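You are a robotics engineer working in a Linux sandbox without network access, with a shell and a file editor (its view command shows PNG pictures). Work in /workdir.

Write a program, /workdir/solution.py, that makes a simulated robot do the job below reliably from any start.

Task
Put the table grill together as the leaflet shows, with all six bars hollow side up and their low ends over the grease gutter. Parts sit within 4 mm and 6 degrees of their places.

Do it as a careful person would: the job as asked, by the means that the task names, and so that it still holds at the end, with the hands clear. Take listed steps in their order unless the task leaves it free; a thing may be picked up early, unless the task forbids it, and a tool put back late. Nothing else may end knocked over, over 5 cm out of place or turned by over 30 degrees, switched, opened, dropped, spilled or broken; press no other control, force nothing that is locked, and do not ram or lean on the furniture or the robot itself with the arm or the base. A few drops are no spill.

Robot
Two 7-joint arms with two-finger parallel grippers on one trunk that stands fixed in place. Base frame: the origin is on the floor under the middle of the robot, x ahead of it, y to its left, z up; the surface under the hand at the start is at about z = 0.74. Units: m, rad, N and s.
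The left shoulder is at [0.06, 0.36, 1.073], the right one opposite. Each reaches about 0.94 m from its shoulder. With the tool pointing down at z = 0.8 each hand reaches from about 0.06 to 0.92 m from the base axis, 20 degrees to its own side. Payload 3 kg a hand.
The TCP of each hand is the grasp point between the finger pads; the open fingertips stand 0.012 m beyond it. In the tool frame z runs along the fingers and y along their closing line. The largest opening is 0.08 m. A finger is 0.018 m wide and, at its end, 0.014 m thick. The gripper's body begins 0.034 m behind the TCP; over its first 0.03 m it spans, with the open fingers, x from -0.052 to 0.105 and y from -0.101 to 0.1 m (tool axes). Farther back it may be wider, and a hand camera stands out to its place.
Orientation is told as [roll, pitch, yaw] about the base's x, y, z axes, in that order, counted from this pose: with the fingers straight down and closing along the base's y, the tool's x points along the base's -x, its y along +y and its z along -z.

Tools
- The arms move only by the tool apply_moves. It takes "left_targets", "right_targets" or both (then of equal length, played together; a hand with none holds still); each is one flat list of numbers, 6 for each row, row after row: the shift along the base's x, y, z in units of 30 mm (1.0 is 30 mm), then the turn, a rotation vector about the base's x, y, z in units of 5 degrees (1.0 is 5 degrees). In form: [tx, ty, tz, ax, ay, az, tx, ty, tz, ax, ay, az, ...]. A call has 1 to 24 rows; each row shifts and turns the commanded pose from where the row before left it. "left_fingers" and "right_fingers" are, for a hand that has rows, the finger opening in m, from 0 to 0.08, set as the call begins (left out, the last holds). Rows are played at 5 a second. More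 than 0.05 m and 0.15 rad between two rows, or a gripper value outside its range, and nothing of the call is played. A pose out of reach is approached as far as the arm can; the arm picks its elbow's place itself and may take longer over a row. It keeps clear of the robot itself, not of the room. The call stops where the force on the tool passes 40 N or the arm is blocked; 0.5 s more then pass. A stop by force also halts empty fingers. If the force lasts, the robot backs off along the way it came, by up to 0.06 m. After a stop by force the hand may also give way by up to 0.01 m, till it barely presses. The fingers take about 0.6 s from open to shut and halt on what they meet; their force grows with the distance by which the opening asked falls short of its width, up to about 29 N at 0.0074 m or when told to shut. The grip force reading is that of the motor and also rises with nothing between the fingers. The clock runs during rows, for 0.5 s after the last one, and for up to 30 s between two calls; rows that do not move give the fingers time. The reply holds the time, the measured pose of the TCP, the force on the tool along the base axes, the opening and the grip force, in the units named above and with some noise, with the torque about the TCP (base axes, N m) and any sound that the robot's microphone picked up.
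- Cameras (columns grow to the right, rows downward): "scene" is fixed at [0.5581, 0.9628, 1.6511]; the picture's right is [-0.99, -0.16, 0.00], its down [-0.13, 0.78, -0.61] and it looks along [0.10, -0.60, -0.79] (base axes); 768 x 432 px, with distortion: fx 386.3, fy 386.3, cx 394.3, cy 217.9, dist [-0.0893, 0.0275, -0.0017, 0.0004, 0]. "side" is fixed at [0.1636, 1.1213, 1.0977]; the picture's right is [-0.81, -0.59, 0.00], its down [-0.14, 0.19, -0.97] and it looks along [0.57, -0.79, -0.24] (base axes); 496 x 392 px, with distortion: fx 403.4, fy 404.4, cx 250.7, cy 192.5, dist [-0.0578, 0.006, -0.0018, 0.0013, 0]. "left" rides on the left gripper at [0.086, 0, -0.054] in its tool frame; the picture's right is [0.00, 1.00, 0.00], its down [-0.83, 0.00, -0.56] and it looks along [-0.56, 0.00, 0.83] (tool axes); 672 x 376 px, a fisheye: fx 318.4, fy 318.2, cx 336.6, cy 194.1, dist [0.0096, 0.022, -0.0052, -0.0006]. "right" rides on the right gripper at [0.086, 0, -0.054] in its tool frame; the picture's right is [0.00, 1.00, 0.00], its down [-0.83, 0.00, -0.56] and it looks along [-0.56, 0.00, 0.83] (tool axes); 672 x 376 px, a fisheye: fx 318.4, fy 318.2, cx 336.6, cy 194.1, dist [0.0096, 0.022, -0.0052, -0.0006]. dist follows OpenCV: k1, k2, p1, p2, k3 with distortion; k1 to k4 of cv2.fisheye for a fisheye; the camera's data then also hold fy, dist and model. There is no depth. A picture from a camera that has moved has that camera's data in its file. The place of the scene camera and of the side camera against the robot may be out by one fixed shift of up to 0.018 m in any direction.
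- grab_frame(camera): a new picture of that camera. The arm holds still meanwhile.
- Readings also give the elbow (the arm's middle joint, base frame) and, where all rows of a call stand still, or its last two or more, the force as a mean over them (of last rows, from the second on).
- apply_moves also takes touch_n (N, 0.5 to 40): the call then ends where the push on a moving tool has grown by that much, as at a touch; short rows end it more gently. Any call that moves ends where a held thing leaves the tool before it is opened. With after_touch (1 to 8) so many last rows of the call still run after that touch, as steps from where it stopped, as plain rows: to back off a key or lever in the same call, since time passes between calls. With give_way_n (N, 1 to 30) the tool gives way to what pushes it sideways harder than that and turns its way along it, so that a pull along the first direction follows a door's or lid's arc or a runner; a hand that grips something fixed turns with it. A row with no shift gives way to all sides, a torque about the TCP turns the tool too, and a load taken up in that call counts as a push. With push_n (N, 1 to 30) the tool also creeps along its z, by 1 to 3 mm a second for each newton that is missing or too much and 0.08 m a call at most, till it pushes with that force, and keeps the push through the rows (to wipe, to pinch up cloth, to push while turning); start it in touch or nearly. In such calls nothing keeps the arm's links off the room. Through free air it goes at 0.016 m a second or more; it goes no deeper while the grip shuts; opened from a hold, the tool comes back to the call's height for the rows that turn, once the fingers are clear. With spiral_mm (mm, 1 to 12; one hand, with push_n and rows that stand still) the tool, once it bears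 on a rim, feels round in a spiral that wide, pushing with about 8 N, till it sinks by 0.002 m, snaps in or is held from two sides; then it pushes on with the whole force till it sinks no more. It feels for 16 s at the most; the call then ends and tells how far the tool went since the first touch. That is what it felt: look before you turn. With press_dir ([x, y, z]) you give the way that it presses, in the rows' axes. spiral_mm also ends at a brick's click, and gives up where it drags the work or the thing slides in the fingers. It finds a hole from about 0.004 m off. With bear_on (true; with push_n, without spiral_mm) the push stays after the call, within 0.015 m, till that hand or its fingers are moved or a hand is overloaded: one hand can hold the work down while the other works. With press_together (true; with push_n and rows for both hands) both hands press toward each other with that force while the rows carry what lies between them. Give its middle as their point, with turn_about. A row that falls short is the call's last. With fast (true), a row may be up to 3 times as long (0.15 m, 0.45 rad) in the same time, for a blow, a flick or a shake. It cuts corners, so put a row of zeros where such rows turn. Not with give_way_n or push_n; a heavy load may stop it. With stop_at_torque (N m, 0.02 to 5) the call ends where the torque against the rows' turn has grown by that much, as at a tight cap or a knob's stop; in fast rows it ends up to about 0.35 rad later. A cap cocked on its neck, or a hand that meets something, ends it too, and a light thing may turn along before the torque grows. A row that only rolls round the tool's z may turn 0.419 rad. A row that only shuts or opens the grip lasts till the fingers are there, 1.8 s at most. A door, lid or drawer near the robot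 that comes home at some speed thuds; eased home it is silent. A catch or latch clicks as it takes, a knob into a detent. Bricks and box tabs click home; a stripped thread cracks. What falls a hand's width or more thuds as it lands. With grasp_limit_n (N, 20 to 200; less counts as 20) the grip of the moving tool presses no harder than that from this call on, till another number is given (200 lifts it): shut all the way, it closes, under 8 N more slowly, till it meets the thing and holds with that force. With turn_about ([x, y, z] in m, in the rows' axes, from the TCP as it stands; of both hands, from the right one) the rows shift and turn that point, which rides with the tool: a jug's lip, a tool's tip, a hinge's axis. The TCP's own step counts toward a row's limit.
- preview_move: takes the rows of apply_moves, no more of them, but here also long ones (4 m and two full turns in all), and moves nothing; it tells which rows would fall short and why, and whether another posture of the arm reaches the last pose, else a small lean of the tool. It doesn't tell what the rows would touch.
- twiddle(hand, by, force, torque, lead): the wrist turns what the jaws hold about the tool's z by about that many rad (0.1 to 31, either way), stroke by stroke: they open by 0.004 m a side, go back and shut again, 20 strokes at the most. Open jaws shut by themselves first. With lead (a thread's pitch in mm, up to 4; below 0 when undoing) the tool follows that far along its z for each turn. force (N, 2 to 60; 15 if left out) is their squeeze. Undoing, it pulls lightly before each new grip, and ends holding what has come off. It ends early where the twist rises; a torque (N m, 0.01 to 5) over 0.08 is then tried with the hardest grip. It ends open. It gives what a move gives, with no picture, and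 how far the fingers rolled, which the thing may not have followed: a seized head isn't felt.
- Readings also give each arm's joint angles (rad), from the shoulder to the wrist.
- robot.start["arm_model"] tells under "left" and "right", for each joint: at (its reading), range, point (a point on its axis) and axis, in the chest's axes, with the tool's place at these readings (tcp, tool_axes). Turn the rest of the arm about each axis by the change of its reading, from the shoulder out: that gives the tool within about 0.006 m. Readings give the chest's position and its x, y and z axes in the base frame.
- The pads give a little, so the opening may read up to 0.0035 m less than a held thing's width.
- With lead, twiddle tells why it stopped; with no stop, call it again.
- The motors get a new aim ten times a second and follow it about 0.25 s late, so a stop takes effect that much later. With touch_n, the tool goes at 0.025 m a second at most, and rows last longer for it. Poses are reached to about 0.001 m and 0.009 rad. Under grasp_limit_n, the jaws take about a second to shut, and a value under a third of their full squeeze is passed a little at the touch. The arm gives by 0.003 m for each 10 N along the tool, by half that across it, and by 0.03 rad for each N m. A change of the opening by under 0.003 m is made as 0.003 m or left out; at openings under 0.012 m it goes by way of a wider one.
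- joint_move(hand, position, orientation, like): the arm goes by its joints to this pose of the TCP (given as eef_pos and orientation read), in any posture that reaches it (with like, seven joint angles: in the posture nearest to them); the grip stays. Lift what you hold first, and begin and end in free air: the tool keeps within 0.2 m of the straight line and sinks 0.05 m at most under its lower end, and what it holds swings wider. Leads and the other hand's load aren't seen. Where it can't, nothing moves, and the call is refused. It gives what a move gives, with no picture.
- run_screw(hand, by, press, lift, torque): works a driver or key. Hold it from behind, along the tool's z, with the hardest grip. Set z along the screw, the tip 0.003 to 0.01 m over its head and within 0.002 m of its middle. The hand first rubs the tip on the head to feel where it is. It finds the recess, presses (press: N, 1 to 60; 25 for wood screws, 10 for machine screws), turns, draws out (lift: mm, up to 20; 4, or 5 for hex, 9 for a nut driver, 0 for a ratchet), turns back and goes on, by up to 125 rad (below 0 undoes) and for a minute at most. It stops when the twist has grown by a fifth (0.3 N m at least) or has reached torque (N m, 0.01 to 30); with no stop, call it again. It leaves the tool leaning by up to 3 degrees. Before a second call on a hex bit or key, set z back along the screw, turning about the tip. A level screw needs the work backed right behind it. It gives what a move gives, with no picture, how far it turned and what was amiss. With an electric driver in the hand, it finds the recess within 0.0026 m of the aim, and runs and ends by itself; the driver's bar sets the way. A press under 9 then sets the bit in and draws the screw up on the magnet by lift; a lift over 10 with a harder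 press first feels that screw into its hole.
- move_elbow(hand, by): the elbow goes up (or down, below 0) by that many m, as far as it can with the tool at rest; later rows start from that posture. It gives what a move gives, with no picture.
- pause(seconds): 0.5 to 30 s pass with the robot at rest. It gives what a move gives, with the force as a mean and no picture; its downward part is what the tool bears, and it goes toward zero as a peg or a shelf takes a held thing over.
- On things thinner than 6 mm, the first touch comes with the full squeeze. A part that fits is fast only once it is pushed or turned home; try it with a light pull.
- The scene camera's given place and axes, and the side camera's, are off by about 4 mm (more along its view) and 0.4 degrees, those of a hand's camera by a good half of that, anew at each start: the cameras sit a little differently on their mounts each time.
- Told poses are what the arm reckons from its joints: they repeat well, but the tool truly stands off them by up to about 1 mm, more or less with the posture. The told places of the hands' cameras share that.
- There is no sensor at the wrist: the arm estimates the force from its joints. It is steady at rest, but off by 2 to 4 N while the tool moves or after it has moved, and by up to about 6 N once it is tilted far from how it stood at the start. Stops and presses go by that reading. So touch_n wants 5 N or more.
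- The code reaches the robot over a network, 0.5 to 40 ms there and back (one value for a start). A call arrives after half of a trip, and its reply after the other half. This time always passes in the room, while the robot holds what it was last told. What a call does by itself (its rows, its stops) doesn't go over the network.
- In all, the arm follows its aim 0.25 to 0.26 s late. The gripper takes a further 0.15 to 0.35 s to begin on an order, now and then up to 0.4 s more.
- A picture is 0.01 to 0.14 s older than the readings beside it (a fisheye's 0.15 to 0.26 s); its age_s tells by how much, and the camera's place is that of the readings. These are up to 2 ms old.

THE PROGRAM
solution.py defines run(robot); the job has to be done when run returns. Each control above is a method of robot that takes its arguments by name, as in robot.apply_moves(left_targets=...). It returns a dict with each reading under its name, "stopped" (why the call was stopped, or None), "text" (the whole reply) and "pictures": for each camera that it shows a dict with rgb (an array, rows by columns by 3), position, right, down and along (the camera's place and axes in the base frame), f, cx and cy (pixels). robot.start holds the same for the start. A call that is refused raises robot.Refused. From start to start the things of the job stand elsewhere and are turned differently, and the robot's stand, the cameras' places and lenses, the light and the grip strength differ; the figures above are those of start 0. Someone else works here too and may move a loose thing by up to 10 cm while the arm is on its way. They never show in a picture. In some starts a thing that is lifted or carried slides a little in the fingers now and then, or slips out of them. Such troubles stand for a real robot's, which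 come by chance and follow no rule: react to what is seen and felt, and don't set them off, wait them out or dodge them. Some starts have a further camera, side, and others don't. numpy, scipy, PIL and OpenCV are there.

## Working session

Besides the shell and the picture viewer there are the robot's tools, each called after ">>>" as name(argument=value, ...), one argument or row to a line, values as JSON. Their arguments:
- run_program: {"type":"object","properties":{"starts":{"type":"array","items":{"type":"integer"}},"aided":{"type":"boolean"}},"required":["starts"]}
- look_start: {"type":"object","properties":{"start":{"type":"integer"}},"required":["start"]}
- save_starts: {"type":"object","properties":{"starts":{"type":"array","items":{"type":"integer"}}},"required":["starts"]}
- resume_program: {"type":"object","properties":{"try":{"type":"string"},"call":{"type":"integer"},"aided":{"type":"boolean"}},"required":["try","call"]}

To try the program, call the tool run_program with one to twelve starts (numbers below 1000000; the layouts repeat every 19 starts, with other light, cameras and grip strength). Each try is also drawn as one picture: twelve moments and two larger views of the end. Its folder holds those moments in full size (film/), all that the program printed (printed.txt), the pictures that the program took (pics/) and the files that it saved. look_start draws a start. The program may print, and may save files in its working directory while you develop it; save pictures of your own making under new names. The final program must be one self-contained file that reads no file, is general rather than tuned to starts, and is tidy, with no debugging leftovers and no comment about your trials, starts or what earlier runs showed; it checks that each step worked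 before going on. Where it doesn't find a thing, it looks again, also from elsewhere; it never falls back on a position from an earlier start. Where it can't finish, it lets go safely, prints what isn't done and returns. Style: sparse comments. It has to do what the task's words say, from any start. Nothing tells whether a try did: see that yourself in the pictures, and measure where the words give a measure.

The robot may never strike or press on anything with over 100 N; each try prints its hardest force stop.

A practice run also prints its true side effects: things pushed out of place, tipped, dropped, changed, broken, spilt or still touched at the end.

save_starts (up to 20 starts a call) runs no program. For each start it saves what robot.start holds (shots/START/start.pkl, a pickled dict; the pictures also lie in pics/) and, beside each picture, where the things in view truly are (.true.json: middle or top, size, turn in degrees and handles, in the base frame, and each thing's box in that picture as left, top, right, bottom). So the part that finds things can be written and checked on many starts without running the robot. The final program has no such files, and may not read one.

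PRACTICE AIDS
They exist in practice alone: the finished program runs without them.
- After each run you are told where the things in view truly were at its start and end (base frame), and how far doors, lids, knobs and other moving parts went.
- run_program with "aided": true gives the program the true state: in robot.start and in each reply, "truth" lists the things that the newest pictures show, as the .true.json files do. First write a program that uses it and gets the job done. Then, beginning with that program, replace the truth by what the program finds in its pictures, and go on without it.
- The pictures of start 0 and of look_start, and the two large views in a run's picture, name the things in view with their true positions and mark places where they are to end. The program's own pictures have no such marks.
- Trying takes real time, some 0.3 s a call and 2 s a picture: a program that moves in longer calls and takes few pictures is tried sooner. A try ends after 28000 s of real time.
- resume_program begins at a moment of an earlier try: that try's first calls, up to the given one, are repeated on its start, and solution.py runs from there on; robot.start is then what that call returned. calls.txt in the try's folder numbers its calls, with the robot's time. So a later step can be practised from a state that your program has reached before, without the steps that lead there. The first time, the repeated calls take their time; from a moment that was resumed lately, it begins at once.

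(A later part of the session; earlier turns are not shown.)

```bash
cd /workdir; cat src/g_plan.py
```

```text
def outline(x, y, z, centre=(0, 0)):
    return box_cloud(np.array([x, y, 0]) * MM, 0.012) + np.array([*centre, z]) * MM


FOOTPRINT = np.vstack([outline(124, 89, 5), outline(160, 51, 46), outline(115, 20, 48, (0, -105))])
FEET = outline(106, 70, 0)
PINCHES = [shift(x * MM, y * MM, z * MM) @ turn(z=yaw * DEG) @ turn(x=lean * DEG) @ DOWNWARD for lean in (0, -14, 14)
           for x, y, z, yaw in [(0, -81, 57, 0), (-35, -81, 57, 0), (35, -81, 57, 0), (0, 81, 72, 0),
                                (-116, 0, 90, 90), (116, 0, 90, 90)]]
DIP = turn(x=50 * DEG) @ turn(z=-90 * DEG) @ TIPS @ shift(0.009)
DIP_OPENING = 0.04
# Where fingertips go into a tray, to pull it along -y.
DIPS = {GUTTER_KIND: [shift(x, 0, 0.007) for x in np.linspace(-0.03, 0.03, 5)],
        PAN_KIND: [shift(0, -0.03, 0.012), turn(z=90 * DEG) @ shift(0, -0.077, 0.012)]}


@functools.lru_cache(None)
def built_up(kind, without=None):
    """The brazier's relief with the parts up to this kind in their places."""
    return Relief([(BRAZIER, np.eye(4))] + [(k.shape, place) for k in KINDS[:KINDS.index(kind) + 1]
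                                            for i, place in enumerate(k.places) if (k, i) != (kind, without)])


@functools.lru_cache(None)
def placings(kind, place):
    """Tool poses for a place, in the brazier's frame, and the cost of having to let go above it."""
    tools = kind.places[place] @ HALF_TURNS[:, None] @ kind.grips
    rise = built_up(kind, place).overlap(tools, kind.hand)
    return tools, np.where(rise < kind.drop, np.clip(rise + 2 * MM, 0, None) * 100, np.inf)


def strain(arm, tools):
    """A cost that grows near the arm's limits and is infinite beyond them."""
    slack, twist = arm.slack(tools), arm.heading(tools)[1]
    cost = np.clip(1 - slack / 0.02, 0, 1) ** 2 + 0.2 * (twist / arm.TWIST) ** 2
    return np.where((slack > 0) & (twist < arm.TWIST), cost, np.inf)


class Planner:
    """Chooses arms and grips, and where the brazier has to stand for them."""

    BLOCKED = 100.0
    DRAG = 3.0
    CLEARING = 4.0
    OVERHUNG = 6.0

    def __init__(self, scene, arms):
        self.scene, self.arms = scene, arms
        self.gutter = next((part for part in scene.todo(GUTTER_KIND) if part.carrier is None), None)
        self.reliefs = {}

    def around(self, part):
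        if part not in self.reliefs:
            later = KINDS[KINDS.index(part.kind):] + [None]
            self.reliefs[part] = self.scene.relief([t for t in self.scene.loose() if t is not part and t.kind in later])
        return self.reliefs[part]

    def pick_costs(self, kind, pose, around, brazier):
        """Costs by arm, half turn and grip."""
        tools = pose @ HALF_TURNS[:, None] @ kind.grips
        costs = np.array([strain(arm, tools) for arm in self.arms])
        near = np.isfinite(costs).any(0)
        overlap = np.zeros(near.shape)
        overlap[near] = np.maximum(around.overlap(tools[near], kind.slim_hand),
                                   built_up(kind, 0).overlap(inv(brazier) @ tools[near], kind.slim_hand))
        overhung = built_up(kind, 0).overlap(inv(brazier) @ pose, kind.rim) > 0
        return np.where(overlap < -1 * MM, costs + self.OVERHUNG * overhung, np.inf)

    def way_out(self, part):
        """The shortest level shift that takes a part out from under whatever overhangs it."""
        around = self.scene.relief([thing for thing in self.scene.things if thing is not part])
        shifts = np.array([shift(far * np.cos(way), far * np.sin(way))
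                           for far in np.arange(0, 0.08, 0.01) for way in np.arange(16) * np.pi / 8])
        return shifts[np.argmax(around.overlap(shifts @ part.pose, part.kind.rim) < 0.01)]

    def shunned(self, part, grips):
        """Costs by arm, half turn and grip for being like a grip that has failed on the part."""
        costs = np.zeros((2, 2, len(grips)))
        for arm, failed in part.failed_grips:
            apart = (HALF_TURNS[:, None] @ grips - failed)[..., :3, :] * (1, 1, 1, 25)
            costs[self.arms.index(arm)] += 2 * np.exp(-(apart ** 2).sum((2, 3)))
        return costs

    def place_costs(self, kind, place, brazier):
        tools, costs = placings(kind, place)
        return np.array([strain(arm, brazier @ tools) + costs + kind.costs for arm in self.arms])

    def pairing(self, kind, brazier):
        """Pairs the parts of a kind with its free places: a list of (cost, part, place)."""
        parts, places = self.scene.todo(kind), self.scene.free_places(kind)
        picks = [self.pick_costs(kind, part.pose, self.around(part), brazier).min(1) for part in parts]
        puts = [self.place_costs(kind, place, brazier).min(1) for place in places]
        table = np.reshape([min((a + b).min(), self.BLOCKED) for a in picks for b in puts], (len(parts), len(places)))
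        return [(table[i, j], parts[i], places[j]) for i, j in zip(*linear_sum_assignment(table))]

    def drag(self, goal):
        """The best (cost, arm, grip) for sliding the brazier to the goal."""
        brazier = self.scene.brazier.pose
        way = unit(inv(brazier)[:2, :2] @ (goal - brazier)[:2, 3])
        options = [(np.inf, None, None)]
        for arm, grip in itertools.product(self.arms, self.pinches):
            lever = abs(grip[0, 3] * way[1] - grip[1, 3] * way[0])
            cost = strain(arm, np.array([brazier, goal]) @ grip).max() + (lever / 0.07) ** 2 + 50 * (1 + grip[2, 2])
            options.append((cost, arm, grip))
        return min(options, key=lambda option: option[0])

    def pinches(self):
        scene = self.scene
        riders = scene.riders(scene.brazier)
        grips = PINCHES + [part.seat @ shift(x, 0, 0.032) @ DOWNWARD for part in riders
                           if part.kind is RAIL_KIND and part.place is not None for x in np.arange(-0.09, 0.1, 0.018)]
        grips = np.array([grip @ half for grip in grips for half in HALF_TURNS])
        relief = scene.relief(scene.loose() + [scene.brazier] + riders)
        return grips[relief.overlap(scene.brazier.pose @ grips, hand_cloud(0.016, slim=True)) < 0]

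    def runs_into(self, relief, goal):
        """Whether the brazier would meet something on its way. It may move off from what is close to it."""
        start = self.scene.brazier.pose
        near = relief.overlap(np.linspace(start, goal, int(np.linalg.norm(goal - start) / 0.01) + 2), FOOTPRINT) > 0
        return near[3 * near[0]:].any()

    def clearing(self):
        """The cost of setting the gutter aside."""
        picks = self.pick_costs(GUTTER_KIND, self.gutter.pose, self.around(self.gutter), self.scene.brazier.pose)
        return self.CLEARING if np.isfinite(picks).any() else np.inf

    def judge(self, goal, in_the_way):
        """The cost of the rest of the job with the brazier at the goal, and whether the gutter must be set aside."""
        total, clear = 0.0, False
        for rank, kind in enumerate(KINDS):
            costs = [cost for cost, _, _ in self.pairing(kind, goal)]
            if kind is GUTTER_KIND and self.gutter:
                if goal is not self.scene.brazier.pose:
                    overshot = shift(*0.012 * unit((self.gutter.pose - goal)[:2, 3])) @ goal
                    costs = [max(costs[0], self.pairing(kind, overshot)[0][0])]
                aside = min(self.place_costs(kind, 0, goal).min(), self.BLOCKED) + self.clearing
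                clear = in_the_way or aside < costs[0]
                costs = [aside] if clear else costs
            total += sum(cost * (1 if cost < self.BLOCKED else 7 ** (3 - rank)) for cost in costs)
        return total, clear

    def stations(self):
        """Places for the brazier, the best first: (cost, pose, whether the gutter must be set aside)."""
        scene, here = self.scene, self.scene.brazier.pose
        fixed = scene.relief([thing for thing in scene.loose() if thing is not self.gutter])
        gutter = self.gutter and scene.relief([self.gutter])
        cost, clear = self.judge(here, False)
        found = [(cost, here, clear)]
        for dx, dy in itertools.product(np.arange(-0.28, 0.09, 0.02), np.arange(-0.16, 0.17, 0.02)):
            goal, length = shift(dx, dy) @ here, np.hypot(dx, dy)
            if length < 0.03 or not 0.03 < scene.inside_edge(carry(goal, FEET)) < 0.23 or self.runs_into(fixed, goal):
                continue
            effort = self.DRAG + 5 * length + self.drag(goal)[0]
            if effort < cost:
                rest, clear = self.judge(goal, gutter and self.runs_into(gutter, goal))
                found.append((effort + rest, goal, clear))
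        return sorted([station for station in found if station[0] < np.inf], key=lambda station: station[0])

    def transfer(self, part, pick_costs, place_costs):
        """The best (cost, arm, grip in the part's frame, half turn at the place)."""
        total = pick_costs[:, :, None] + place_costs[:, None]
        arm, before, after, grip = np.unravel_index(total.argmin(), total.shape)
        return total.min(), self.arms[arm], HALF_TURNS[before] @ part.kind.grips[grip], HALF_TURNS[before ^ after]

    def next_step(self):
        """The next arm, part, grip and berth, or None if no part can be done from here."""
        scene, brazier = self.scene, self.scene.brazier.pose
        kind = scene.todo()[0].kind
        pairs = [pair for pair in self.pairing(kind, brazier) if pair[0] < self.BLOCKED]
        if not pairs:
            return None
        _, part, place = min(pairs, key=lambda pair: (scene.neighbours(pair[1]), pair[0]))
        picks = self.pick_costs(kind, part.pose, self.around(part), brazier) + self.shunned(part, kind.grips)
        _, arm, grip, half = self.transfer(part, picks, self.place_costs(kind, place, brazier))
        return arm, part, grip, Berth(kind.places[place] @ half, scene.brazier, place)

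    def destination(self, arm, part, goal):
        """The goal for a held part if the arm reaches it, else another free place, if there is one."""
        scene, kind = self.scene, part.kind
        others = [Berth(kind.places[place] @ half, scene.brazier, place)
                  for place in scene.free_places(kind) for half in HALF_TURNS if kind is scene.todo()[0].kind]
        around = scene.relief([thing for thing in scene.things if thing is not part])
        for berth in [] if part.askew else [goal] + others:
            tool = berth.pose @ inv(part.seat)
            if arm.reaches(tool, 5 * MM) and around.overlap(tool, kind.slim_hand) < kind.drop + 3 * MM:
                return berth
        return None

    def touch(self, bar):
        """An arm, and a tool pose in the bar's frame with the fingertips on its edges."""
        options = []
        for x, tilt, half in itertools.product(np.linspace(-0.04, 0.04, 5), range(-30, 31, 10), HALF_TURNS):
            touch = half @ shift(x, 0, BAR_KIND.top) @ turn(y=tilt * DEG) @ TIPS @ shift(np.sign(tilt) * 0.009)
            awkward = (x / 0.04) ** 2 + (tilt / 15) ** 2
            options += [(strain(arm, bar.pose @ touch) + awkward, arm, touch) for arm in self.arms]
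        return min(options, key=lambda option: option[0])[1:]

    def regrip(self, tray, goal):
        """An arm, a shallow grip on a tray that is near its goal, and the tool's pose to come down at."""
        scene, kind = self.scene, tray.kind
        grips = shift(z=kind.top - 0.008 - carry(kind.grips, np.array([[0, 0, 0.012]]))[..., 2].min()) @ kind.grips
        both = HALF_TURNS[:, None] @ grips
        starts, ends = tray.pose @ both, goal @ both
        aside = ((ends - starts)[..., :3, 3] * starts[..., :3, 1]).sum(-1, keepdims=True)
        starts[..., :3, 3] += np.clip(aside, -3 * MM, 3 * MM) * starts[..., :3, 1]
        around = scene.relief([thing for thing in scene.things if thing is not tray])
        overlap = np.maximum(around.overlap(starts, kind.hand), around.overlap(ends, kind.hand))
        costs = np.array([strain(arm, starts) for arm in self.arms]) + self.shunned(tray, grips)
        costs += kind.costs + 500 * np.clip(overlap + 4 * MM, 0, None)
        arm, half, grip = np.unravel_index(costs.argmin(), costs.shape)
        return self.arms[arm], both[half, grip], starts[half, grip]

    def stranded(self, goal):
        """The trays that cannot be taken from where they lie, with the brazier at the goal."""
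        trays = [pan for cost, pan, _ in self.pairing(PAN_KIND, goal) if cost >= self.BLOCKED and not pan.carrier]
        return trays + [self.gutter] if self.gutter and self.clearing == np.inf else trays

    def draw_out(self, tray):
        """An arm, a leaning pose with its fingertips in the tray, and the shift that brings it within reach."""
        scene, kind = self.scene, tray.kind
        around, hand = scene.relief([thing for thing in scene.things if thing is not tray]), hand_cloud(DIP_OPENING)
        options = [(np.inf, None)]
        for half, spot, far in itertools.product(HALF_TURNS, DIPS[kind], (0.03, 0.045, 0.06, 0.075, 0.1)):
            way, dip = shift(*-far * (tray.pose @ half @ spot)[:3, 1]), half @ spot @ DIP
            track = np.linspace(tray.pose, way @ tray.pose, 4)
            end, tools = track[-1], track @ dip
            if (scene.inside_edge(carry(end, kind.rim)) < 0.017 or around.overlap(end, kind.room) > 0
                    or around.overlap(tools, hand).max() > -2 * MM):
                continue
            after = self.pick_costs(kind, end, self.around(tray), scene.brazier.pose) + kind.costs
            cost = after.min() + 6 * np.isinf(after).mean() + 30 * abs(inv(spot)[0, 3]) + 10 * far
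            options += [(cost + strain(arm, tools).max(), (arm, dip, way)) for arm in self.arms]
        return min(options, key=lambda option: option[0])[1]

    def set_aside(self, goal):
        """Arm, grip and a free spot for the gutter, from which it can be hung once the brazier is at the goal."""
        scene, gutter, here = self.scene, self.gutter, self.scene.brazier.pose
        others = [(thing.shape, thing.pose) for thing in scene.loose() if thing is not gutter]
        around = Relief(others, TABLE_Z)
        taken = Relief(others + [(BRAZIER, pose) for pose in (here, (here + goal) / 2, goal)], TABLE_Z)
        picks = self.pick_costs(GUTTER_KIND, gutter.pose, around, here)
        hangs = self.place_costs(GUTTER_KIND, 0, goal)
        span = [thing.pose[1, 3] for thing in scene.things]
        options = [(np.inf, None)]
        for x, y, yaw in itertools.product(np.arange(0.036, 0.26, 0.02), np.arange(min(span), max(span), 0.03),
                                           (0, 45, 90, 135)):
            spot = shift(x + scene.front[0] + scene.front[1] * y, y, TABLE_Z) @ turn(z=yaw * DEG)
            margin = scene.inside_edge(carry(spot, GUTTER.points))
            if margin < 0.02 or taken.overlap(spot, GUTTER_KIND.room) > 0:
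                continue
            puts = self.pick_costs(GUTTER_KIND, spot, around, here) + GUTTER_KIND.costs
            cost, arm, grip, half = self.transfer(gutter, picks, puts)
            overshot = shift(*0.02 * unit((spot - goal)[:2, 3])) @ goal
            cost += self.transfer(gutter, self.pick_costs(GUTTER_KIND, spot, around, overshot), hangs)[0]
            cost += 2 * np.linalg.norm((spot - gutter.pose)[:2, 3]) + 0.02 / margin
            options.append((cost, (arm, grip, spot @ half)))
        return min(options, key=lambda option: option[0])[1]
```

```bash
cd /workdir; cat src/i_job.py
```

```text
class Job(Lookout):
    PATIENCE = 15

    def __init__(self, robot):
        super().__init__(robot)
        self.robot = robot
        self.arranged, self.drags, self.done = False, 0, False
        self.origin = self.goal = self.grip = None

    def grasp(self, arm, part, grip, tool):
        if arm.feel_to(tool):
            arm.fingers(0.0)
            if abs(arm.opening - part.kind.width) < 1.5 * MM:
                return
            arm.fingers(part.kind.gap)
        part.failed_grips.append((arm, grip))
        raise Trouble(f"the fingers did not get hold of the {part.name}")

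    def pick(self, arm, part, grip, goal):
        kind, base = part.kind, part.carrier or part
        self.use(arm)
        hover = shift(z=kind.top - carry(grip, [0, 0, 0.012])[2] + 0.014)
        views = [arm.overlook(part.pose[:3, 3], part.pose @ grip, kind.gap)]
        self.locate(base, views)
        arm.travel(hover @ part.pose @ grip)
        views.append(arm.look())
        self.locate(base, views)
        if base is not part and not self.measure(part, views, spread(2, 0.7, 1, 1, 0.3, 0.3)):
            part.lost = True
            raise Trouble(f"the {part.name} is no longer where it was")
        arm.slide(shift(z=-5 * MM) @ hover @ part.pose @ grip)
        self.grasp(arm, part, grip, part.pose @ grip)
        out = Planner(self.scene, self.arms).way_out(part) @ arm.aim
        self.origin, self.goal, self.grip = Berth(part.seat, part.carrier), goal, grip
        part.carrier, part.seat = arm, inv(grip)
        arm.follow([shift(z=3 * MM) @ arm.aim, shift(z=3 * MM) @ out, shift(z=0.04) @ out], 0.005)

    def clearance(self, part, pose):
        """How far over a pose the held part must be let go, for the hand to stay off the other things."""
        around = self.scene.relief([thing for thing in self.scene.things if thing is not part])
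        overlap = around.overlap(pose @ inv(part.seat), part.kind.hand)
        return np.clip(overlap + 2 * MM, 0.3 * MM, part.kind.drop + 2 * MM)

    def place(self, arm, part, berth):
        def tool(height):
            return shift(z=height) @ berth.pose @ inv(part.seat)

        def look():
            views.append(self.look_holding(arm, part))
            if berth.carrier:
                self.locate(berth.carrier, views)
            elif len(views) == 1:
                self.watch(views[0])

        views, hover = [], part.kind.hover
        high = max(arm.CLEAR_Z + 0.02 - tool(0)[2, 3], hover + 0.02)
        arm.travel(tool(high))
        look()
        arm.slide(tool(high - 0.01))
        for offset in (0, 0, 1, -1, 0):
            if not arm.feel_to(tool(hover)):
                raise Trouble(f"the {part.name} met something")
            look()
            aside = shift(y=offset * MM)
            height = self.clearance(part, berth.pose)
            arm.slide(tool(hover - 5 * MM) @ aside)
            arm.feel_to(tool(height) @ aside)
            look()
            if close(shift(z=-height) @ part.pose, berth.pose, 3, 3):
                self.let_go(arm, part, berth)
                return
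            arm.slide(shift(z=hover - height) @ arm.aim, step=0.005)
        part.askew = True
        raise Trouble(f"the {part.name} did not go home")

    def let_go(self, arm, part, berth):
        arm.fingers(part.kind.gap)
        part.seat, part.carrier, part.place = berth.seat, berth.carrier, berth.place
        arm.slide(shift(z=0.03) @ arm.aim, step=0.005)

    def put_back(self, part):
        """Lowers a part to where it came from, which also levels it in the fingers."""
        arm, tool = part.carrier, self.origin.pose @ self.grip
        arm.travel(shift(z=0.02) @ arm.aim)
        arm.travel(shift(z=0.16) @ tool)
        arm.feel_to(tool)
        self.let_go(arm, part, self.origin)
        part.lost, part.askew = True, False

    def deliver(self, part):
        arm, scene = part.carrier, self.scene
        self.check_hold(arm, part)
        self.use(arm)
        berth = Planner(scene, self.arms).destination(arm, part, self.goal)
        if berth is None:
            part.failed_grips.append((arm, self.grip))
            return self.put_back(part)
        self.place(arm, part, berth)
        if part.place is not None:
            self.inspect(arm, [part] + [other for other in scene.riders(scene.brazier)
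                                        if other is not part and other.kind is part.kind and other.place is not None])

    def adjust(self, tray):
        """Takes a placed tray by its rim again and shifts it by what it is off."""
        brazier, kind = self.scene.brazier, tray.kind
        seat = facing(kind.places[tray.place], tray.seat)
        arm, grip, start = Planner(self.scene, self.arms).regrip(tray, brazier.pose @ seat)
        start = inv(brazier.pose) @ start
        self.use(arm)
        views = [arm.overlook(brazier.pose[:3, 3] + 0.06 * UP, brazier.pose @ start, kind.gap)]
        self.locate(brazier, views)
        arm.travel(shift(z=0.03) @ brazier.pose @ start)
        self.locate(brazier, views + [arm.look()])
        arm.slide(shift(z=0.02) @ brazier.pose @ start)
        self.grasp(arm, tray, grip, brazier.pose @ start)
        goal = brazier.pose @ seat @ grip
        arm.follow([shift(z=2 * MM) @ arm.aim, shift(z=2 * MM) @ goal, goal], 0.002)
        self.let_go(arm, tray, Berth(seat, brazier, tray.place))
        self.inspect(arm, [tray])

    def nudge(self, part):
        """Slides a bar along its notches by the friction of the fingertips on its edges."""
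        brazier = self.scene.brazier
        arm, touch = Planner(self.scene, self.arms).touch(part)
        self.use(arm)
        arm.travel(shift(z=0.02) @ part.pose @ touch, 0.012)
        self.locate(brazier, [arm.look()])
        arm.slide(shift(z=0.008) @ part.pose @ touch)
        arm.slide(shift(z=TABLE_Z - brazier.pose[2, 3] - 3 * MM) @ part.pose @ touch, step=0.002)
        way = (inv(part.seat) @ part.kind.places[part.place])[0, 3]
        arm.slide(shift(*part.pose[:3, 0] * (way + np.sign(way) * 1.5 * MM)) @ arm.aim, step=0.002)
        arm.slide(shift(z=0.02) @ arm.aim, step=0.005)
        part.seat = part.seat @ shift(way)
        self.inspect(arm, [part])

    def drag(self, arm, grip, goal):
        """Slides the brazier by a pinch on its wall, taking some of its weight off the feet."""
        brazier = self.scene.brazier
        self.use(arm)
        views = [arm.overlook(carry(brazier.pose, [0, 0, 0.06]), brazier.pose @ grip, 0.016, 0.3)]
        self.watch(views[0])
        arm.travel(shift(z=0.035) @ brazier.pose @ grip)
        self.locate(brazier, views + [arm.look()])
        if not arm.feel_to(brazier.pose @ grip):
            raise Trouble("the fingers did not get round the brazier's wall")
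        arm.fingers(0.0)
        if 2 * MM < arm.opening < 8 * MM:
            self.drags += 1
            end, eased = shift(*(goal - brazier.pose)[:2, 3]) @ arm.aim, shift(z=4 * MM)
            arm.follow([eased @ arm.aim, eased @ end, end], 0.008)
            brazier.put(shift(*(arm.pose - brazier.pose @ grip)[:2, 3]) @ brazier.pose)
        arm.fingers(0.016)
        arm.slide(shift(z=0.03) @ arm.aim, step=0.005)
        self.locate(brazier, [arm.overlook(carry(brazier.pose, [0, 0, 0.06]), arm.pose)])

    def draw_out(self, tray, arm, dip, way):
        """Pulls a tray within reach. In the gutter the fingertips bear on both rims, which keeps it from tipping."""
        self.use(arm)
        views = [arm.overlook(tray.pose[:3, 3], tray.pose @ dip, DIP_OPENING)]
        self.watch(views[0])
        arm.travel(shift(z=0.028) @ tray.pose @ dip)
        self.locate(tray, views + [arm.look()])
        self.drags += 1
        tray.lost = True
        if arm.feel_to(tray.pose @ dip, 4 * MM):
            arm.slide(way @ arm.aim, step=0.004)
            tray.put(way @ tray.pose)
        arm.slide(shift(z=0.03) @ arm.aim, step=0.005)

    def arrange(self):
        """Takes one step towards a layout in which the arms reach every part and place. Tells whether there was one."""
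        planner = Planner(self.scene, self.arms)
        stations = planner.stations()
        for tray in planner.stranded(stations[0][1]):
            pull = self.drags < 5 and planner.draw_out(tray)
            if pull:
                self.draw_out(tray, *pull)
                return True
        for _, goal, clear in stations:
            aside = clear and planner.set_aside(goal)
            if aside:
                arm, grip, spot = aside
                self.pick(arm, planner.gutter, grip, Berth(spot))
                return True
            if not clear and goal is self.scene.brazier.pose:
                break
            if not clear and self.drags < 5:
                self.drag(*planner.drag(goal)[1:], goal)
                return True
        return False

    def advance(self):
        move = self.arranged and Planner(self.scene, self.arms).next_step()
        if move:
            self.pick(*move)
        elif self.arrange():
            self.arranged = False
        elif self.arranged:
            raise Stuck(f"no arm can take a {self.scene.todo()[0].name} to its place")
        else:
            self.arranged = True

    def step(self):
        scene = self.scene
        lost = [thing for thing in scene.things if thing.lost]
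        held, astray = scene.held(), scene.astray()
        if self.overview is None:
            self.survey()
        elif lost:
            self.arranged = False
            self.find(lost[0])
        elif held:
            self.deliver(held[0])
        elif astray:
            astray[0].corrections += 1
            (self.nudge if astray[0].kind is BAR_KIND else self.adjust)(astray[0])
        elif not scene.todo():
            arm = min(self.arms, key=lambda arm: np.linalg.norm((arm.pose - scene.brazier.pose)[:3, 3]))
            self.use(arm)
            self.inspect(arm, [part for part in scene.parts if part.kind in (GUTTER_KIND, BAR_KIND)])
            self.done = not scene.todo() and not scene.astray()
        else:
            self.advance()

    def work(self):
        troubles = 0
        for _ in range(120):
            try:
                self.step()
            except Trouble as trouble:
                print(f"Trying again: {trouble}.")
                troubles += 1
            if self.done:
                return
            if troubles > self.PATIENCE:
                break
        raise Stuck("too many steps went wrong")

    def finish(self):
        """Sets down what is still held and takes the hands away."""
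        for _ in range(3):
            with contextlib.suppress(Trouble, self.robot.Refused):
                for part in self.scene.held():
                    self.check_hold(part.carrier, part)
                    self.put_back(part)
                return self.use(None)


def run(robot):
    job = Job(robot)
    try:
        job.work()
    except (Stuck, robot.Refused) as reason:
        print(f"Stopping: {reason}.")
    job.finish()
    left = [part.name for part in job.scene.parts if not part.sits(4, 6)]
    if left:
        print("Not in place:", ", ".join(f"{left.count(name)} x {name}" for name in dict.fromkeys(left)))
    else:
        print("The grill is put together.")
```

```bash
cd /workdir; ls runs | tail -40; ls runs/054_start335; cat runs/054_start335/printed.txt; cat runs/054_start335/calls.txt | cut -c1-120 | tail -45; cat exp/common.py exp/trace.py
```

```text
044_start181
044_start185
044_start187
044_start189
045_start177
045_start185
046_start177
047_start177
048_start177
049_start177
049_start181
049_start185
050_start316
050_start317
050_start318
050_start319
050_start320
050_start321
050_start322
050_start323
050_start324
050_start325
050_start326
050_start327
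051_start318
052_start318
053_start318
053_start320
054_start328
054_start329
054_start330
054_start331
054_start332
054_start333
054_start334
054_start335
054_start336
054_start337
054_start338
054_start339
calls.txt
film
film.png
pics
printed.txt
solution.py
Trying again: the coal pan is no longer where it was.
Stopping: no arm can take a coal pan to its place.
Not in place: 1 x coal pan, 2 x rail, 1 x gutter, 6 x bar
13 20.1 s apply_moves
14 20.1 s grab_frame
15 22.0 s apply_moves
16 22.0 s grab_frame
17 31.9 s apply_moves
18 36.2 s apply_moves
19 36.2 s grab_frame
20 44.5 s apply_moves
21 49.2 s apply_moves
22 49.2 s grab_frame
23 58.6 s apply_moves
24 61.3 s apply_moves
25 61.3 s grab_frame
26 67.5 s apply_moves
27 67.5 s grab_frame
28 73.6 s apply_moves
29 77.3 s apply_moves
30 77.3 s grab_frame
31 83.8 s apply_moves
32 88.4 s apply_moves
33 88.4 s grab_frame
34 90.5 s apply_moves
35 94.9 s apply_moves
36 94.9 s grab_frame
37 97.3 s apply_moves
38 98.8 s apply_moves
39 104.1 s apply_moves
40 105.8 s apply_moves
41 107.9 s apply_moves
42 110.2 s apply_moves
43 112.7 s apply_moves
44 112.7 s grab_frame
45 117.7 s apply_moves
46 117.7 s grab_frame
47 119.3 s apply_moves
48 125.3 s apply_moves
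49 125.3 s grab_frame
50 130.7 s apply_moves
51 132.0 s apply_moves
52 132.0 s grab_frame
53 133.9 s apply_moves
54 133.9 s grab_frame
55 138.0 s apply_moves
56 138.0 s grab_frame
57 144.0 s apply_moves
np.set_printoptions(suppress=True,precision=1,linewidth=200)
RAIL_SET = joined([(RAIL_STAND, np.eye(4))] + [(RAIL, seat) for seat in RAIL_SEATS])
BAR_SET = joined([(BAR_STAND, np.eye(4))] + [(BAR, seat) for seat in BAR_SEATS])
def yaw_of(T): return np.arctan2(T[1, 0], T[0, 0])
def tpose(c,yaw,z=0.74): return shift(c[0],c[1],z)@turn(z=yaw*DEG)
def things(robot,cams=('scene',)):
    T=[]
    for c in cams: T+=robot.grab_frame(camera=c).get('truth',[])
    return T
def truelayout(T0):
    T=[]
    for t in T0:
        if not any(o['name']==t['name'] and o['centre']==t['centre'] for o in T): T.append(t)
    g=lambda n:[t for t in T if t['name']==n];L={}
    t=g('table brazier')[0];L['brazier']=tpose(t['centre'],t['yaw'])@shift(y=0.018)
    t=g('coal pan')[0];L['pan']=tpose(t['centre'],t['yaw'])
    t=g('grease gutter')[0];L['gutter']=tpose(t['centre'],t['yaw'])
    r=g('notched rail');L['rails']=tpose(np.mean([t['centre'] for t in r],0),r[0]['yaw'])
    r=g('grill bar');L['bars']=tpose(np.mean([t['centre'] for t in r],0),r[0]['yaw']+90)
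    return L
def fmt(T):
    v=to_vector(T);return '%s %s'%((v[:3]/MM).round(1),(v[3:]/DEG).round(1))
def grip(x,y,z,tilt): return shift(x*MM,y*MM,z*MM)@turn(y=tilt*DEG)@DOWNWARD
import json,pickle
LOG=[]
_look=Arm.look
def look(self):
    v=_look(self);LOG.append(dict(arm=self.name,tool=self.pose.tolist(),opening=self.opening,mount=self.mount.tolist()));json.dump(LOG,open('log.json','w'));return v
Arm.look=look
import time,traceback
T0=time.time()
_Fit=Fit.__init__
NAMES={id(BRAZIER):'brazier',id(PAN):'pan',id(GUTTER):'gutter',id(RAIL):'rail',id(BAR):'bar',id(BAR_SET):'barset',id(RAIL_SET):'railset'}
OUT=open('trace.txt','w')
JOB=[]
NCALL=[0]
def say(*a): print(*a,file=OUT,flush=True)
_whole=Scene.whole
def whole(self,thing,*a):
    s=_whole(self,thing,*a);s.label=NAMES.get(id(thing.shape),thing.name)+'+';return s
Scene.whole=whole
def finit(self,shape,guess,views,doubt,*a,**k):
    _Fit(self,shape,guess,views,doubt,*a,**k)
    name=getattr(shape,'label',None) or NAMES.get(id(shape),'set')
    say('     fit',name,'v',[getattr(v,'n',-1) for v in views],'d',fmt(inv(guess)@self.pose),'sup %.2f n %d'%(self.support,self.count),'m %.2f'%self.merit)
    FITS.append(dict(shape=name.rstrip('+'),views=[getattr(v,'n',-1) for v in views],pose=self.pose.tolist(),support=float(self.support)));json.dump(FITS,open('fits.json','w'))
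FITS=[]
Fit.__init__=finit
_look2=Arm.look
def look2(self):
    v=_look2(self);v.n=len(LOG)-1
    if TRUTH:
        LOG[-1]['truth']=[[t['name'],t['centre'],t['yaw'],t.get('tilt'),t.get('foot_top_z')] for t in TRUTH[0]]
        for p in (JOB[0].scene.riders(self) if JOB and JOB[0].scene else []):
            c=[t for t in TRUTH[0] if p.name.split()[-1] in t['name']]
            mid=carry(p.pose,[0,0,p.kind.top/2])
            if c: t=min(c,key=lambda t:np.linalg.norm(t['centre']-mid));c=np.array(t['centre']);say('   truth held',v.n,p.name,(carry(inv(self.pose),c)/MM).round(1),'off',(((c-mid)@p.pose[:3,:3])/MM).round(1),'tilt',t['tilt'],'h',round((t['foot_top_z'][1]-t['foot_top_z'][0])/MM))
    return v
TRUTH=[]
Arm.look=look2
_play=Arm.play
def play(self,poses,opening=None,touch=None):
    ok=_play(self,poses,opening,touch)
    e=inv(poses[-1])@self.pose
    if not ok or opening is not None or touch or np.linalg.norm(e[:3,3])>0.0015: say('       play',NCALL[0],self.name,'ok' if ok else 'STOP',touch,'miss',fmt(e),'F',FORCE.get(self.name),'w %.1f'%(self.opening/MM))
    return ok
Arm.play=play
def show(x):
    if isinstance(x,Berth): return 'berth(%s %s %s)'%(x.carrier and x.carrier.name,x.place,fmt(x.seat))
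    if isinstance(x,list): return str([show(y) for y in x])
    return x.name if hasattr(x,'name') else fmt(x) if isinstance(x,np.ndarray) and x.shape==(4,4) else str(x)[:30]
def snapshot():
    j=JOB[0]
    if j.scene.front is None: return
    S=j.scene;idx={id(t):i for i,t in enumerate(S.things)};idx.update({id(a):a.name for a in j.arms})
    SNAPS.append(dict(v=1,call=NCALL[0],view=len(LOG),front=list(S.front),mounts=[a.mount.tolist() for a in j.arms],things=[dict(seat=None if t.seat is None else t.seat.tolist(),carrier=idx.get(id(t.carrier)),place=t.place,lost=bool(t.lost)) for t in S.things]))
    for k in ('goal','origin'):
        b=getattr(j,k,None);SNAPS[-1][k]=b and [b.seat.tolist(),idx.get(id(b.carrier)),b.place and int(b.place)]
    r=j.arms[0].robot.start;SNAPS[-1]['extra']=json.loads(json.dumps({k:r[k] for k in ('arm_model','chest position')},default=lambda a:a.tolist()))
    json.dump(SNAPS,open('snaps.json','w'))
SNAPS=[];Q={};FORCE={}
def traced(name):
    f=getattr(Job,name)
    def g(self,*a,**k):
        if not JOB: JOB.append(self)
        say(name,' '.join(show(x) for x in a),'call %d t %.0f cpu %.0f'%(NCALL[0],time.time()-T0,time.process_time()),'q',*[np.round(q,1) for q in Q.values()]);snapshot()
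        try: return f(self,*a,**k)
        except (Trouble,Stuck) as e:
            if not hasattr(e,'said'): e.said=1;say('!!',type(e).__name__,e)
            raise
        finally:
            if name=='inspect':
                for p in a[1]:
                    if p.place is not None: say('  => error',p.name,p.place,fmt(min((inv(p.kind.places[p.place])@p.seat@h for h in HALF_TURNS),key=lambda T:-T[0,0])))
    setattr(Job,name,g)
for n in ('survey','find','pick','place','let_go','inspect','drag','arrange','finish','nudge','adjust','draw_out','put_back'):
    if hasattr(Job,n): traced(n)
class Spy:
    def __init__(s,r): s.r=r;s.start=r.start;s.Refused=r.Refused
    def __getattr__(s,n):
        f=getattr(s.r,n)
        def g(**k):
            NCALL[0]+=1;r=f(**k)
            if 'truth' in r and n=='grab_frame': TRUTH[:]=[r['truth']]
            Q.update({a:r[a+'_joint angles'] for a in ('left','right') if a+'_joint angles' in r})
            FORCE.update({a:np.array(r[a+'_contact_force']) for a in ('left','right') if a+'_contact_force' in r})
            if r.get('stopped'): say('       stopped',NCALL[0],str(r['stopped'])[:200])
            for l in r.get('text','').split('\n'):
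                if any(w in l.lower() for w in ('sound','thud','click','hear','short')): say('       text',NCALL[0],l[:200])
            return r
        return g
_run=run
def run(robot):
    try: _run(Spy(robot))
    except Exception: say(traceback.format_exc());print(traceback.format_exc()[-300:])
    print('real %.0f cpu %.0f'%(time.time()-T0,time.process_time()))
```

```bash
cd /workdir; cat runs/054_start331/printed.txt; cat dev/mkresume.py; cat exp/x13.py; cat dev/t55.py; cat dev/mont.py; cat dev/lib.py
```

```text
Trying again: the gutter is no longer where it was.
Trying again: the gutter is no longer where it was.
Trying again: the gutter is no longer where it was.
Trying again: the gutter is no longer where it was.
The grill is put together.
import sys,json,glob,pickle
d=glob.glob('/workdir/runs/'+sys.argv[1]+'*')[0];call=int(sys.argv[2])
s=[x for x in json.load(open(d+'/snaps.json')) if x['call']<=call][-1]
n=int(d.split('start')[-1].split('_')[0])
st=pickle.load(open(f'/workdir/shots/{n%19}/start.pkl','rb'))
import numpy as np
def plain(x):
    if isinstance(x,dict): return {k:plain(v) for k,v in x.items()}
    if isinstance(x,(list,tuple,np.ndarray)): return [plain(v) for v in x]
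    return x.item() if hasattr(x,'item') else x
s['extra']=s.get('extra') or {k:plain(st[k]) for k in ('arm_model','chest position')}
open('/workdir/exp/state.py','w').write('STATE='+repr(s)+'''
def restore(self):
    if not JOB: JOB.append(self)
    S=self.scene;S.front=tuple(STATE['front']);T=list(S.things);self.overview=True
    if not STATE.get('v'): T[1],T[2]=T[2],T[1]
    for a,m in zip(self.arms,STATE['mounts']): a.mount[:]=m
    for t,d in zip(T,STATE['things']):
        c=d['carrier'];t.seat=d['seat'] and np.array(d['seat']);t.place=d['place'];t.lost=d['lost']
        t.carrier=None if c is None else {a.name:a for a in self.arms}[c] if isinstance(c,str) else T[c]
    for k in ('goal','origin'):
        b=STATE.get(k)
        if b: setattr(self,k,Berth(np.array(b[0]),None if b[1] is None else T[b[1]],b[2]))
    self.arranged=True
    if 'after_restore' in globals(): after_restore(self)
Job.survey=restore
_spy=Spy.__init__
def spy(s,r):
    _spy(s,r);s.start=dict(STATE['extra'],**r.start);NCALL[0]=%d
    s.start['pictures']={a:r.grab_frame(camera=a)['pictures'][a] for a in ('left','right')}
Spy.__init__=spy
'''%call)
print('snapshot at call',s['call'])
def run(robot):
    job=Job(Spy(robot));scene=job.scene;rng=np.random.default_rng(int(robot.start['left_eef_pos'][0]*1e4))
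    while job.overview is None or any(t.lost for t in scene.things): job.step()
    out=[];D=[]
    for part in scene.parts[1:3]:
      for k in range(4):
        try:
            kind=part.kind;planner=Planner(scene,job.arms)
            picks=planner.pick_costs(kind,part.pose,planner.around(part),scene.brazier.pose)+kind.costs+rng.random(len(kind.costs))*0.5
            a,h,g=np.unravel_index(picks.argmin(),picks.shape);arm=job.arms[a];grip=HALF_TURNS[h]@kind.grips[g]
            job.pick(arm,part,grip,None);start=job.origin.pose
            hgt=rng.uniform(0.06,0.14);side=rng.uniform(-4,4)*MM;arm.slide(shift(*start[:3,1]*side+(hgt-0.04)*UP)@arm.aim)
            arm.fingers(kind.width+8*MM);part.put(part.pose);part.lost=True
            snapshot();n=len(LOG)
            last=part.pose[:2,3];job.peer(last[0],last[1]+np.array([-0.06,0.06]),0.36)
            mid=carry(start,[0,0,kind.top/2])
            known=[carry(p.pose,[0,0,kind.top/2]) for p in scene.parts if p.kind is kind and not p.lost]+[d['c'] for d in D if d['away']]
            c=[t for t in TRUTH[0] if part.name in t['name'] and 'block' not in t['name']]
            t=max(c,key=lambda t:min([np.linalg.norm(k-np.array(t['centre'])) for k in known]+[9]))
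            off=((t['centre']-mid)@start[:3,:3])/MM;away=bool(np.linalg.norm(off[1:])>3 or t['tilt']>8)
            D.append(dict(i=scene.parts.index(part),view=n,call=NCALL[0],c=list(map(float,t['centre'])),yaw=float(t['yaw']),tilt=float(t['tilt']),away=away));json.dump(D,open('drops.json','w'))
            out.append('h%.0f y%.0f (%.0f,%.0f,%.0f) tilt%.0f'%(hgt/MM,side/MM,*off,t['tilt']))
            if away:
                job.peer(t['centre'][0],[t['centre'][1]],0.3);break
            part.seat,part.carrier,part.lost=job.origin.seat@shift(off[0]*MM),job.origin.carrier,False
        except Trouble as e:
            out.append('trouble')
            for t in scene.stands: t.lost=False
            break
    print('; '.join(out))
from lib import *
import json,glob
from mont import mont,gam
def views(d):
    L=json.load(open(d+'/log.json'));P=[p for p in sorted(glob.glob(d+'/pics/*.png')) if not p.split('/')[-1].startswith('000')]
    V=[]
    for l,p in zip(L,P):
        j=json.load(open(p[:-4]+'.json'));j['rgb']=cv2.imread(p)[...,::-1]
        V.append((l['arm'],p,j,np.array(l['tool']),l['opening'],np.array(l['mount'])))
    return V
ims=[]
for d in sys.argv[1:]:
    V=[v for v in views('../runs/'+d) if v[0]=='left'];told,cal=V[0][5],V[-1][5]
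    print(d,(to_vector(inv(told)@cal)*[1e3,1e3,1e3,57.3,57.3,57.3]).round(2),((cal-told)[:3,3]*1e3).round(2))
    for v in (V[1],V[3]):
        view=View(v[2],v[3],v[4],cal);pts=view.project(carry(view.tool,fingertip_edges(v[4])[0]));c=pts[:48].mean(0).astype(int);c2=pts[48:].mean(0).astype(int)
        for c in (c,c2):
            im=cv2.resize(gam(v[1],0.7)[c[1]-42:c[1]+42,c[0]-35:c[0]+35],None,fx=4.5,fy=4.5,interpolation=cv2.INTER_CUBIC)
            for p in (pts-c+[35,42]+0.5)*4.5: cv2.circle(im,tuple(int(x) for x in p),1,(0,0,255),-1)
            ims.append(im)
mont(ims,4,'m1.png')
import cv2,numpy as np,sys
def mont(files,cols,out,scale=1.0,labels=None):
    ims=[cv2.imread(f) if isinstance(f,str) else f for f in files]
    ims=[cv2.resize(i,None,fx=scale,fy=scale,interpolation=cv2.INTER_AREA if scale<1 else cv2.INTER_CUBIC) for i in ims]
    h=max(i.shape[0] for i in ims);w=max(i.shape[1] for i in ims)
    rows=(len(ims)+cols-1)//cols
    M=np.zeros((rows*h,cols*w,3),np.uint8)
    for k,i in enumerate(ims):
        r,c=divmod(k,cols);M[r*h:r*h+i.shape[0],c*w:c*w+i.shape[1]]=i
        if labels: cv2.putText(M,str(labels[k]),(c*w+5,r*h+20),0,0.6,(0,255,255),2)
    cv2.imwrite(out,M)
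def gam(f,g=0.55):
    i=cv2.imread(f) if isinstance(f,str) else f
    return (255*(i/255.)**g).astype(np.uint8)
import sys,json,glob,re,pickle,os,time
src=''.join(open(f).read() for f in sorted(glob.glob('/workdir/src/[a-z]_*.py')))
exec(compile(src,'all_src','exec'),globals())
from mont import mont,gam
RAIL_SET = joined([(RAIL_STAND, np.eye(4))] + [(RAIL, seat) for seat in RAIL_SEATS])
BAR_SET = joined([(BAR_STAND, np.eye(4))] + [(BAR, seat) for seat in BAR_SEATS])
def yaw_of(T): return np.arctan2(T[1, 0], T[0, 0])
NOM=None
def nominal(p,tool):
    return inv(tool)@from_vector(np.r_[p['position'],Rotation.from_matrix(np.array([p['right'],p['down'],p['along']]).T).as_rotvec()])
def loadview(f,mount,opening,tool):
    f=f[:-4] if f.endswith('.png') else f
    p=json.load(open(f+'.json'));p['rgb']=cv2.imread(f+'.png')[...,::-1].copy()
    v=View(p,tool,opening,nominal(p,tool) if mount is None else mount);v.name=os.path.basename(f)
    return v
def overlay(v,items,scale=2,g=0.6,r=2.5,blockers=()):
    im=gam(np.clip(v.image[...,::-1],0,255).astype(np.uint8),g);im=cv2.resize(im,None,fx=scale,fy=scale,interpolation=cv2.INTER_CUBIC)
    for sh,T in items:
        e=Edges(v,sh,T,3,blockers);d,q=e.nearest(r)
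        for p,dd,qq,o in zip(e.pixels,d,q,e.outline):
            c=(0,255,0) if qq>0.2 and abs(dd)<0.7 else (0,255,255) if qq>0.2 else (0,0,255)
            cv2.circle(im,tuple(int(round(a*16)) for a in (p+0.5)*scale-0.5),16,c,-1,cv2.LINE_AA,4)
    return im
def tpose(c,yaw,z=0.74): return shift(c[0],c[1],z)@turn(z=yaw*DEG)
def toolpose(pos,ori):
    T=shift(*pos);T[:3,:3]=Rotation.from_euler('xyz',ori).as_matrix()@DOWNWARD[:3,:3];return T
def startviews(s):
    st=pickle.load(open(f'/workdir/shots/{s}/start.pkl','rb'));V=[]
    for h in ('left','right'):
        V.append(View(st['pictures'][h],toolpose(st[h+'_eef_pos'],st[h+'_orientation']),st[h+'_gripper_width'],nominal(st['pictures'][h],toolpose(st[h+'_eef_pos'],st[h+'_orientation']))))
    return V
def truth(s):
    out=[]
    for f in glob.glob(f'/workdir/shots/{s}/pics/*.true.json'):
        for t in json.load(open(f))['things']:
            if not any(o['name']==t['name'] and o['centre']==t['centre'] for o in out): out.append(t)
    return out
def layout(s):
    T=truth(s);g=lambda n:[t for t in T if t['name']==n];L={}
    t=g('table brazier')[0];L['brazier']=tpose(t['centre'],t['yaw'])@shift(y=0.018)
    t=g('coal pan')[0];L['pan']=tpose(t['centre'],t['yaw'])
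    t=g('grease gutter')[0];L['gutter']=tpose(t['centre'],t['yaw'])
    r=g('notched rail');L['rails']=tpose(np.mean([t['centre'] for t in r],0),r[0]['yaw'])
    r=g('grill bar');L['bars']=tpose(np.mean([t['centre'] for t in r],0),r[0]['yaw']+90)
    return L
def perr(A,B,sym=True):
    d=to_vector(inv(B)@A);y=wrap(yaw_of(A)-yaw_of(B))
    if sym: y=wrap(2*y)/2
    return np.r_[(A[:3,3]-B[:3,3])/MM,y/DEG]
class FakeRobot:
    def __init__(s,n): s.start=pickle.load(open(f'/workdir/shots/{n}/start.pkl','rb'))
EDGE={4:.57,5:.57,9:.57,10:.57,7:.62}
def mkscene(front,*poses):
    S=Scene();S.front=front
    for t,p in zip([t for t in S.things if t.lost],poses): t.seat=p;t.lost=False
    return S
def loadscene(s,arm):
    S=Scene();S.front=s['front'] and tuple(s['front']);T=list(S.things)
    if not s.get('v'): T[1],T[2]=T[2],T[1]
    for t,d in zip(T,s['things']):
        c=d['carrier'];t.seat=d['seat'] and np.array(d['seat']);t.place=d['place'];t.lost=d['lost']
        t.carrier=None if c is None else arm(c) if isinstance(c,str) else T[c]
    return S
def truescene(s):
    L=layout(s);return mkscene((EDGE.get(s,.52),0),L['brazier'],L['bars'],L['rails'],L['pan'],L['gutter'])
def runviews(d,recal=False):
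    d=glob.glob('/workdir/runs/'+d+'*')[0];log=json.load(open(d+'/log.json'))
    F=[f for f in sorted(glob.glob(d+'/pics/*.png')) if re.search(r'_(left|right)\.png',f) and not os.path.basename(f).startswith('000')]
    last={l['arm']:np.array(l['mount']) for l in log}
    if recal or last['left'].shape!=(4,4):
        if recal or not os.path.exists(d+'/mounts.pkl'):
            for a in last:
                I=[i for i in range(6) if log[i]['arm']==a];m=loadview(F[I[0]],None,0.08,np.array(log[I[0]]['tool'])).mount
                calibrate([loadview(F[i],m,log[i]['opening'],np.array(log[i]['tool'])) for i in I]);last[a]=m
            pickle.dump(last,open(d+'/mounts.pkl','wb'))
        last=pickle.load(open(d+'/mounts.pkl','rb'))
    class L(dict):
        def __missing__(s,i):
            l=log[i];v=loadview(F[i],last[l['arm']],l['opening'],np.array(l['tool']));v.n=i;s[i]=v;return v
    V=L();V.files=F;V.log=log;V.dir=d;V.mounts=last
    V.fits=json.load(open(d+'/fits.json')) if os.path.exists(d+'/fits.json') else []
    V.snaps=json.load(open(d+'/snaps.json')) if os.path.exists(d+'/snaps.json') else []
    return V
def runs(*pre): return [os.path.basename(d) for p in pre for d in sorted(glob.glob('/workdir/runs/'+p+'*')) if os.path.exists(d+'/log.json')]
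def viewscene(V,i):
    """The scene as the program knew it at the last snapshot before view i."""
    s=[x for x in V.snaps if x['view']<=i]
    if not s: return None
    arm=Arm.__new__(Arm);arm.pose=V[i].tool;arm.name=V.log[i]['arm']
    return loadscene(s[-1],lambda c:arm)
def truecentre(V,i,thing):
    """The true centre (and yaw) nearest to the thing in view i, or None."""
    key=thing.name.split()[-1];mid=middle(thing,thing.pose)
    c=[t for t in V.log[i].get('truth',[]) if key in t[0] and 'block' not in t[0]]
    return min(c,key=lambda t:np.linalg.norm(t[1]-mid))[1:3] if c else None
def middle(thing,pose): return carry(pose,[0,0,thing.kind.top/2] if thing.kind else [0,-0.018,0.049])
SH=dict(brazier=BRAZIER,pan=PAN,gutter=GUTTER,rail=RAIL,bar=BAR)
def snapscene(V,call,arms):
    s=[x for x in json.load(open(V.dir+'/snaps.json')) if x['call']<=call][-1]
    return loadscene(s,lambda c:{a.name:a for a in arms}[c])
def fakearms(n=0):
    R=FakeRobot(n);return [Arm(R,'left'),Arm(R,'right')]
def fmt(T):
    v=to_vector(T);return '%s %s'%((v[:3]/MM).round(1),(v[3:]/DEG).round(1))
np.set_printoptions(suppress=True,precision=3,linewidth=200)
```

```bash
cd /workdir; cat dev/t56.py; grep -n "" runs/054_start332/calls.txt | awk 'NR>120' | cut -c1-60 | tr '\n' ';' | cut -c1-2500; echo; cat runs/054_start332/printed.txt; ls runs/054_start332/pics | tail -30; cat runs/038_start314159/printed.txt; ls runs/038_start314159
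```

```text
from sim import *
j=Sim(12,1,None);j.survey();S=j.scene
S.brazier.put(shift(-0.198,-0.038)@S.brazier.pose);S.parts[0].put(shift(0.078,0.025)@S.parts[0].pose);j.work();sys.stdout.write(str(j.out)+'\n')
121:121 272.0 s grab_frame;122:122 273.5 s apply_moves;123:123 278.5 s apply_moves;124:124 278.6 s grab_frame;125:125 279.9 s apply_moves;126:126 282.2 s apply_moves;127:127 283.9 s apply_moves;128:128 286.9 s apply_moves;129:129 288.1 s apply_moves;130:130 290.4 s apply_moves;131:131 290.4 s grab_frame;132:132 292.4 s apply_moves;133:133 292.4 s grab_frame;134:134 296.0 s apply_moves;135:135 296.0 s grab_frame;136:136 298.4 s apply_moves;137:137 298.5 s grab_frame;138:138 302.4 s apply_moves;139:139 302.4 s grab_frame;140:140 305.2 s apply_moves;141:141 305.2 s grab_frame;142:142 308.6 s apply_moves;143:143 312.1 s apply_moves;144:144 312.2 s grab_frame;145:145 314.9 s apply_moves;146:146 314.9 s grab_frame;147:147 322.6 s apply_moves;148:148 326.3 s apply_moves;149:149 326.3 s grab_frame;150:150 329.9 s apply_moves;151:151 329.9 s grab_frame;152:152 332.6 s apply_moves;153:153 332.7 s grab_frame;154:154 335.8 s apply_moves;155:155 339.0 s apply_moves;156:156 339.0 s grab_frame;157:157 341.6 s apply_moves;158:158 341.6 s grab_frame;159:159 348.4 s apply_moves;160:160 352.4 s apply_moves;161:161 352.4 s grab_frame;162:162 355.7 s apply_moves;163:163 355.8 s grab_frame;164:164 358.5 s apply_moves;165:165 358.5 s grab_frame;166:166 362.1 s apply_moves;167:167 365.6 s apply_moves;168:168 365.7 s grab_frame;169:169 368.4 s apply_moves;170:170 368.5 s grab_frame;171:171 376.2 s apply_moves;172:172 380.4 s apply_moves;173:173 380.4 s grab_frame;174:174 384.7 s apply_moves;

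Trying again: the left arm was stopped on its way.
Trying again: the coal pan has left the fingers.
Trying again: the left arm was stopped on its way.
Trying again: the rail has left the fingers.
Stopping: the rail could not be found.
Not in place: 1 x rail, 1 x gutter, 6 x bar
168_left.json
168_left.png
170_left.json
170_left.png
173_right.json
173_right.png
176_right.json
176_right.png
179_left.json
179_left.png
181_left.json
181_left.png
184_left.json
184_left.png
187_right.json
187_right.png
189_right.json
189_right.png
193_left.json
193_left.png
195_left.json
195_left.png
197_left.json
197_left.png
200_right.json
200_right.png
202_right.json
202_right.png
206_left.json
206_left.png
Trying again: the coal pan is no longer where it was.
Trying again: the left arm was stopped on its way.
Trying again: the rail has left the fingers.
Stopping: the rail could not be found.
Not in place: 1 x rail, 1 x gutter, 6 x bar
calls.txt
film
film.png
pics
printed.txt
solution.py
```

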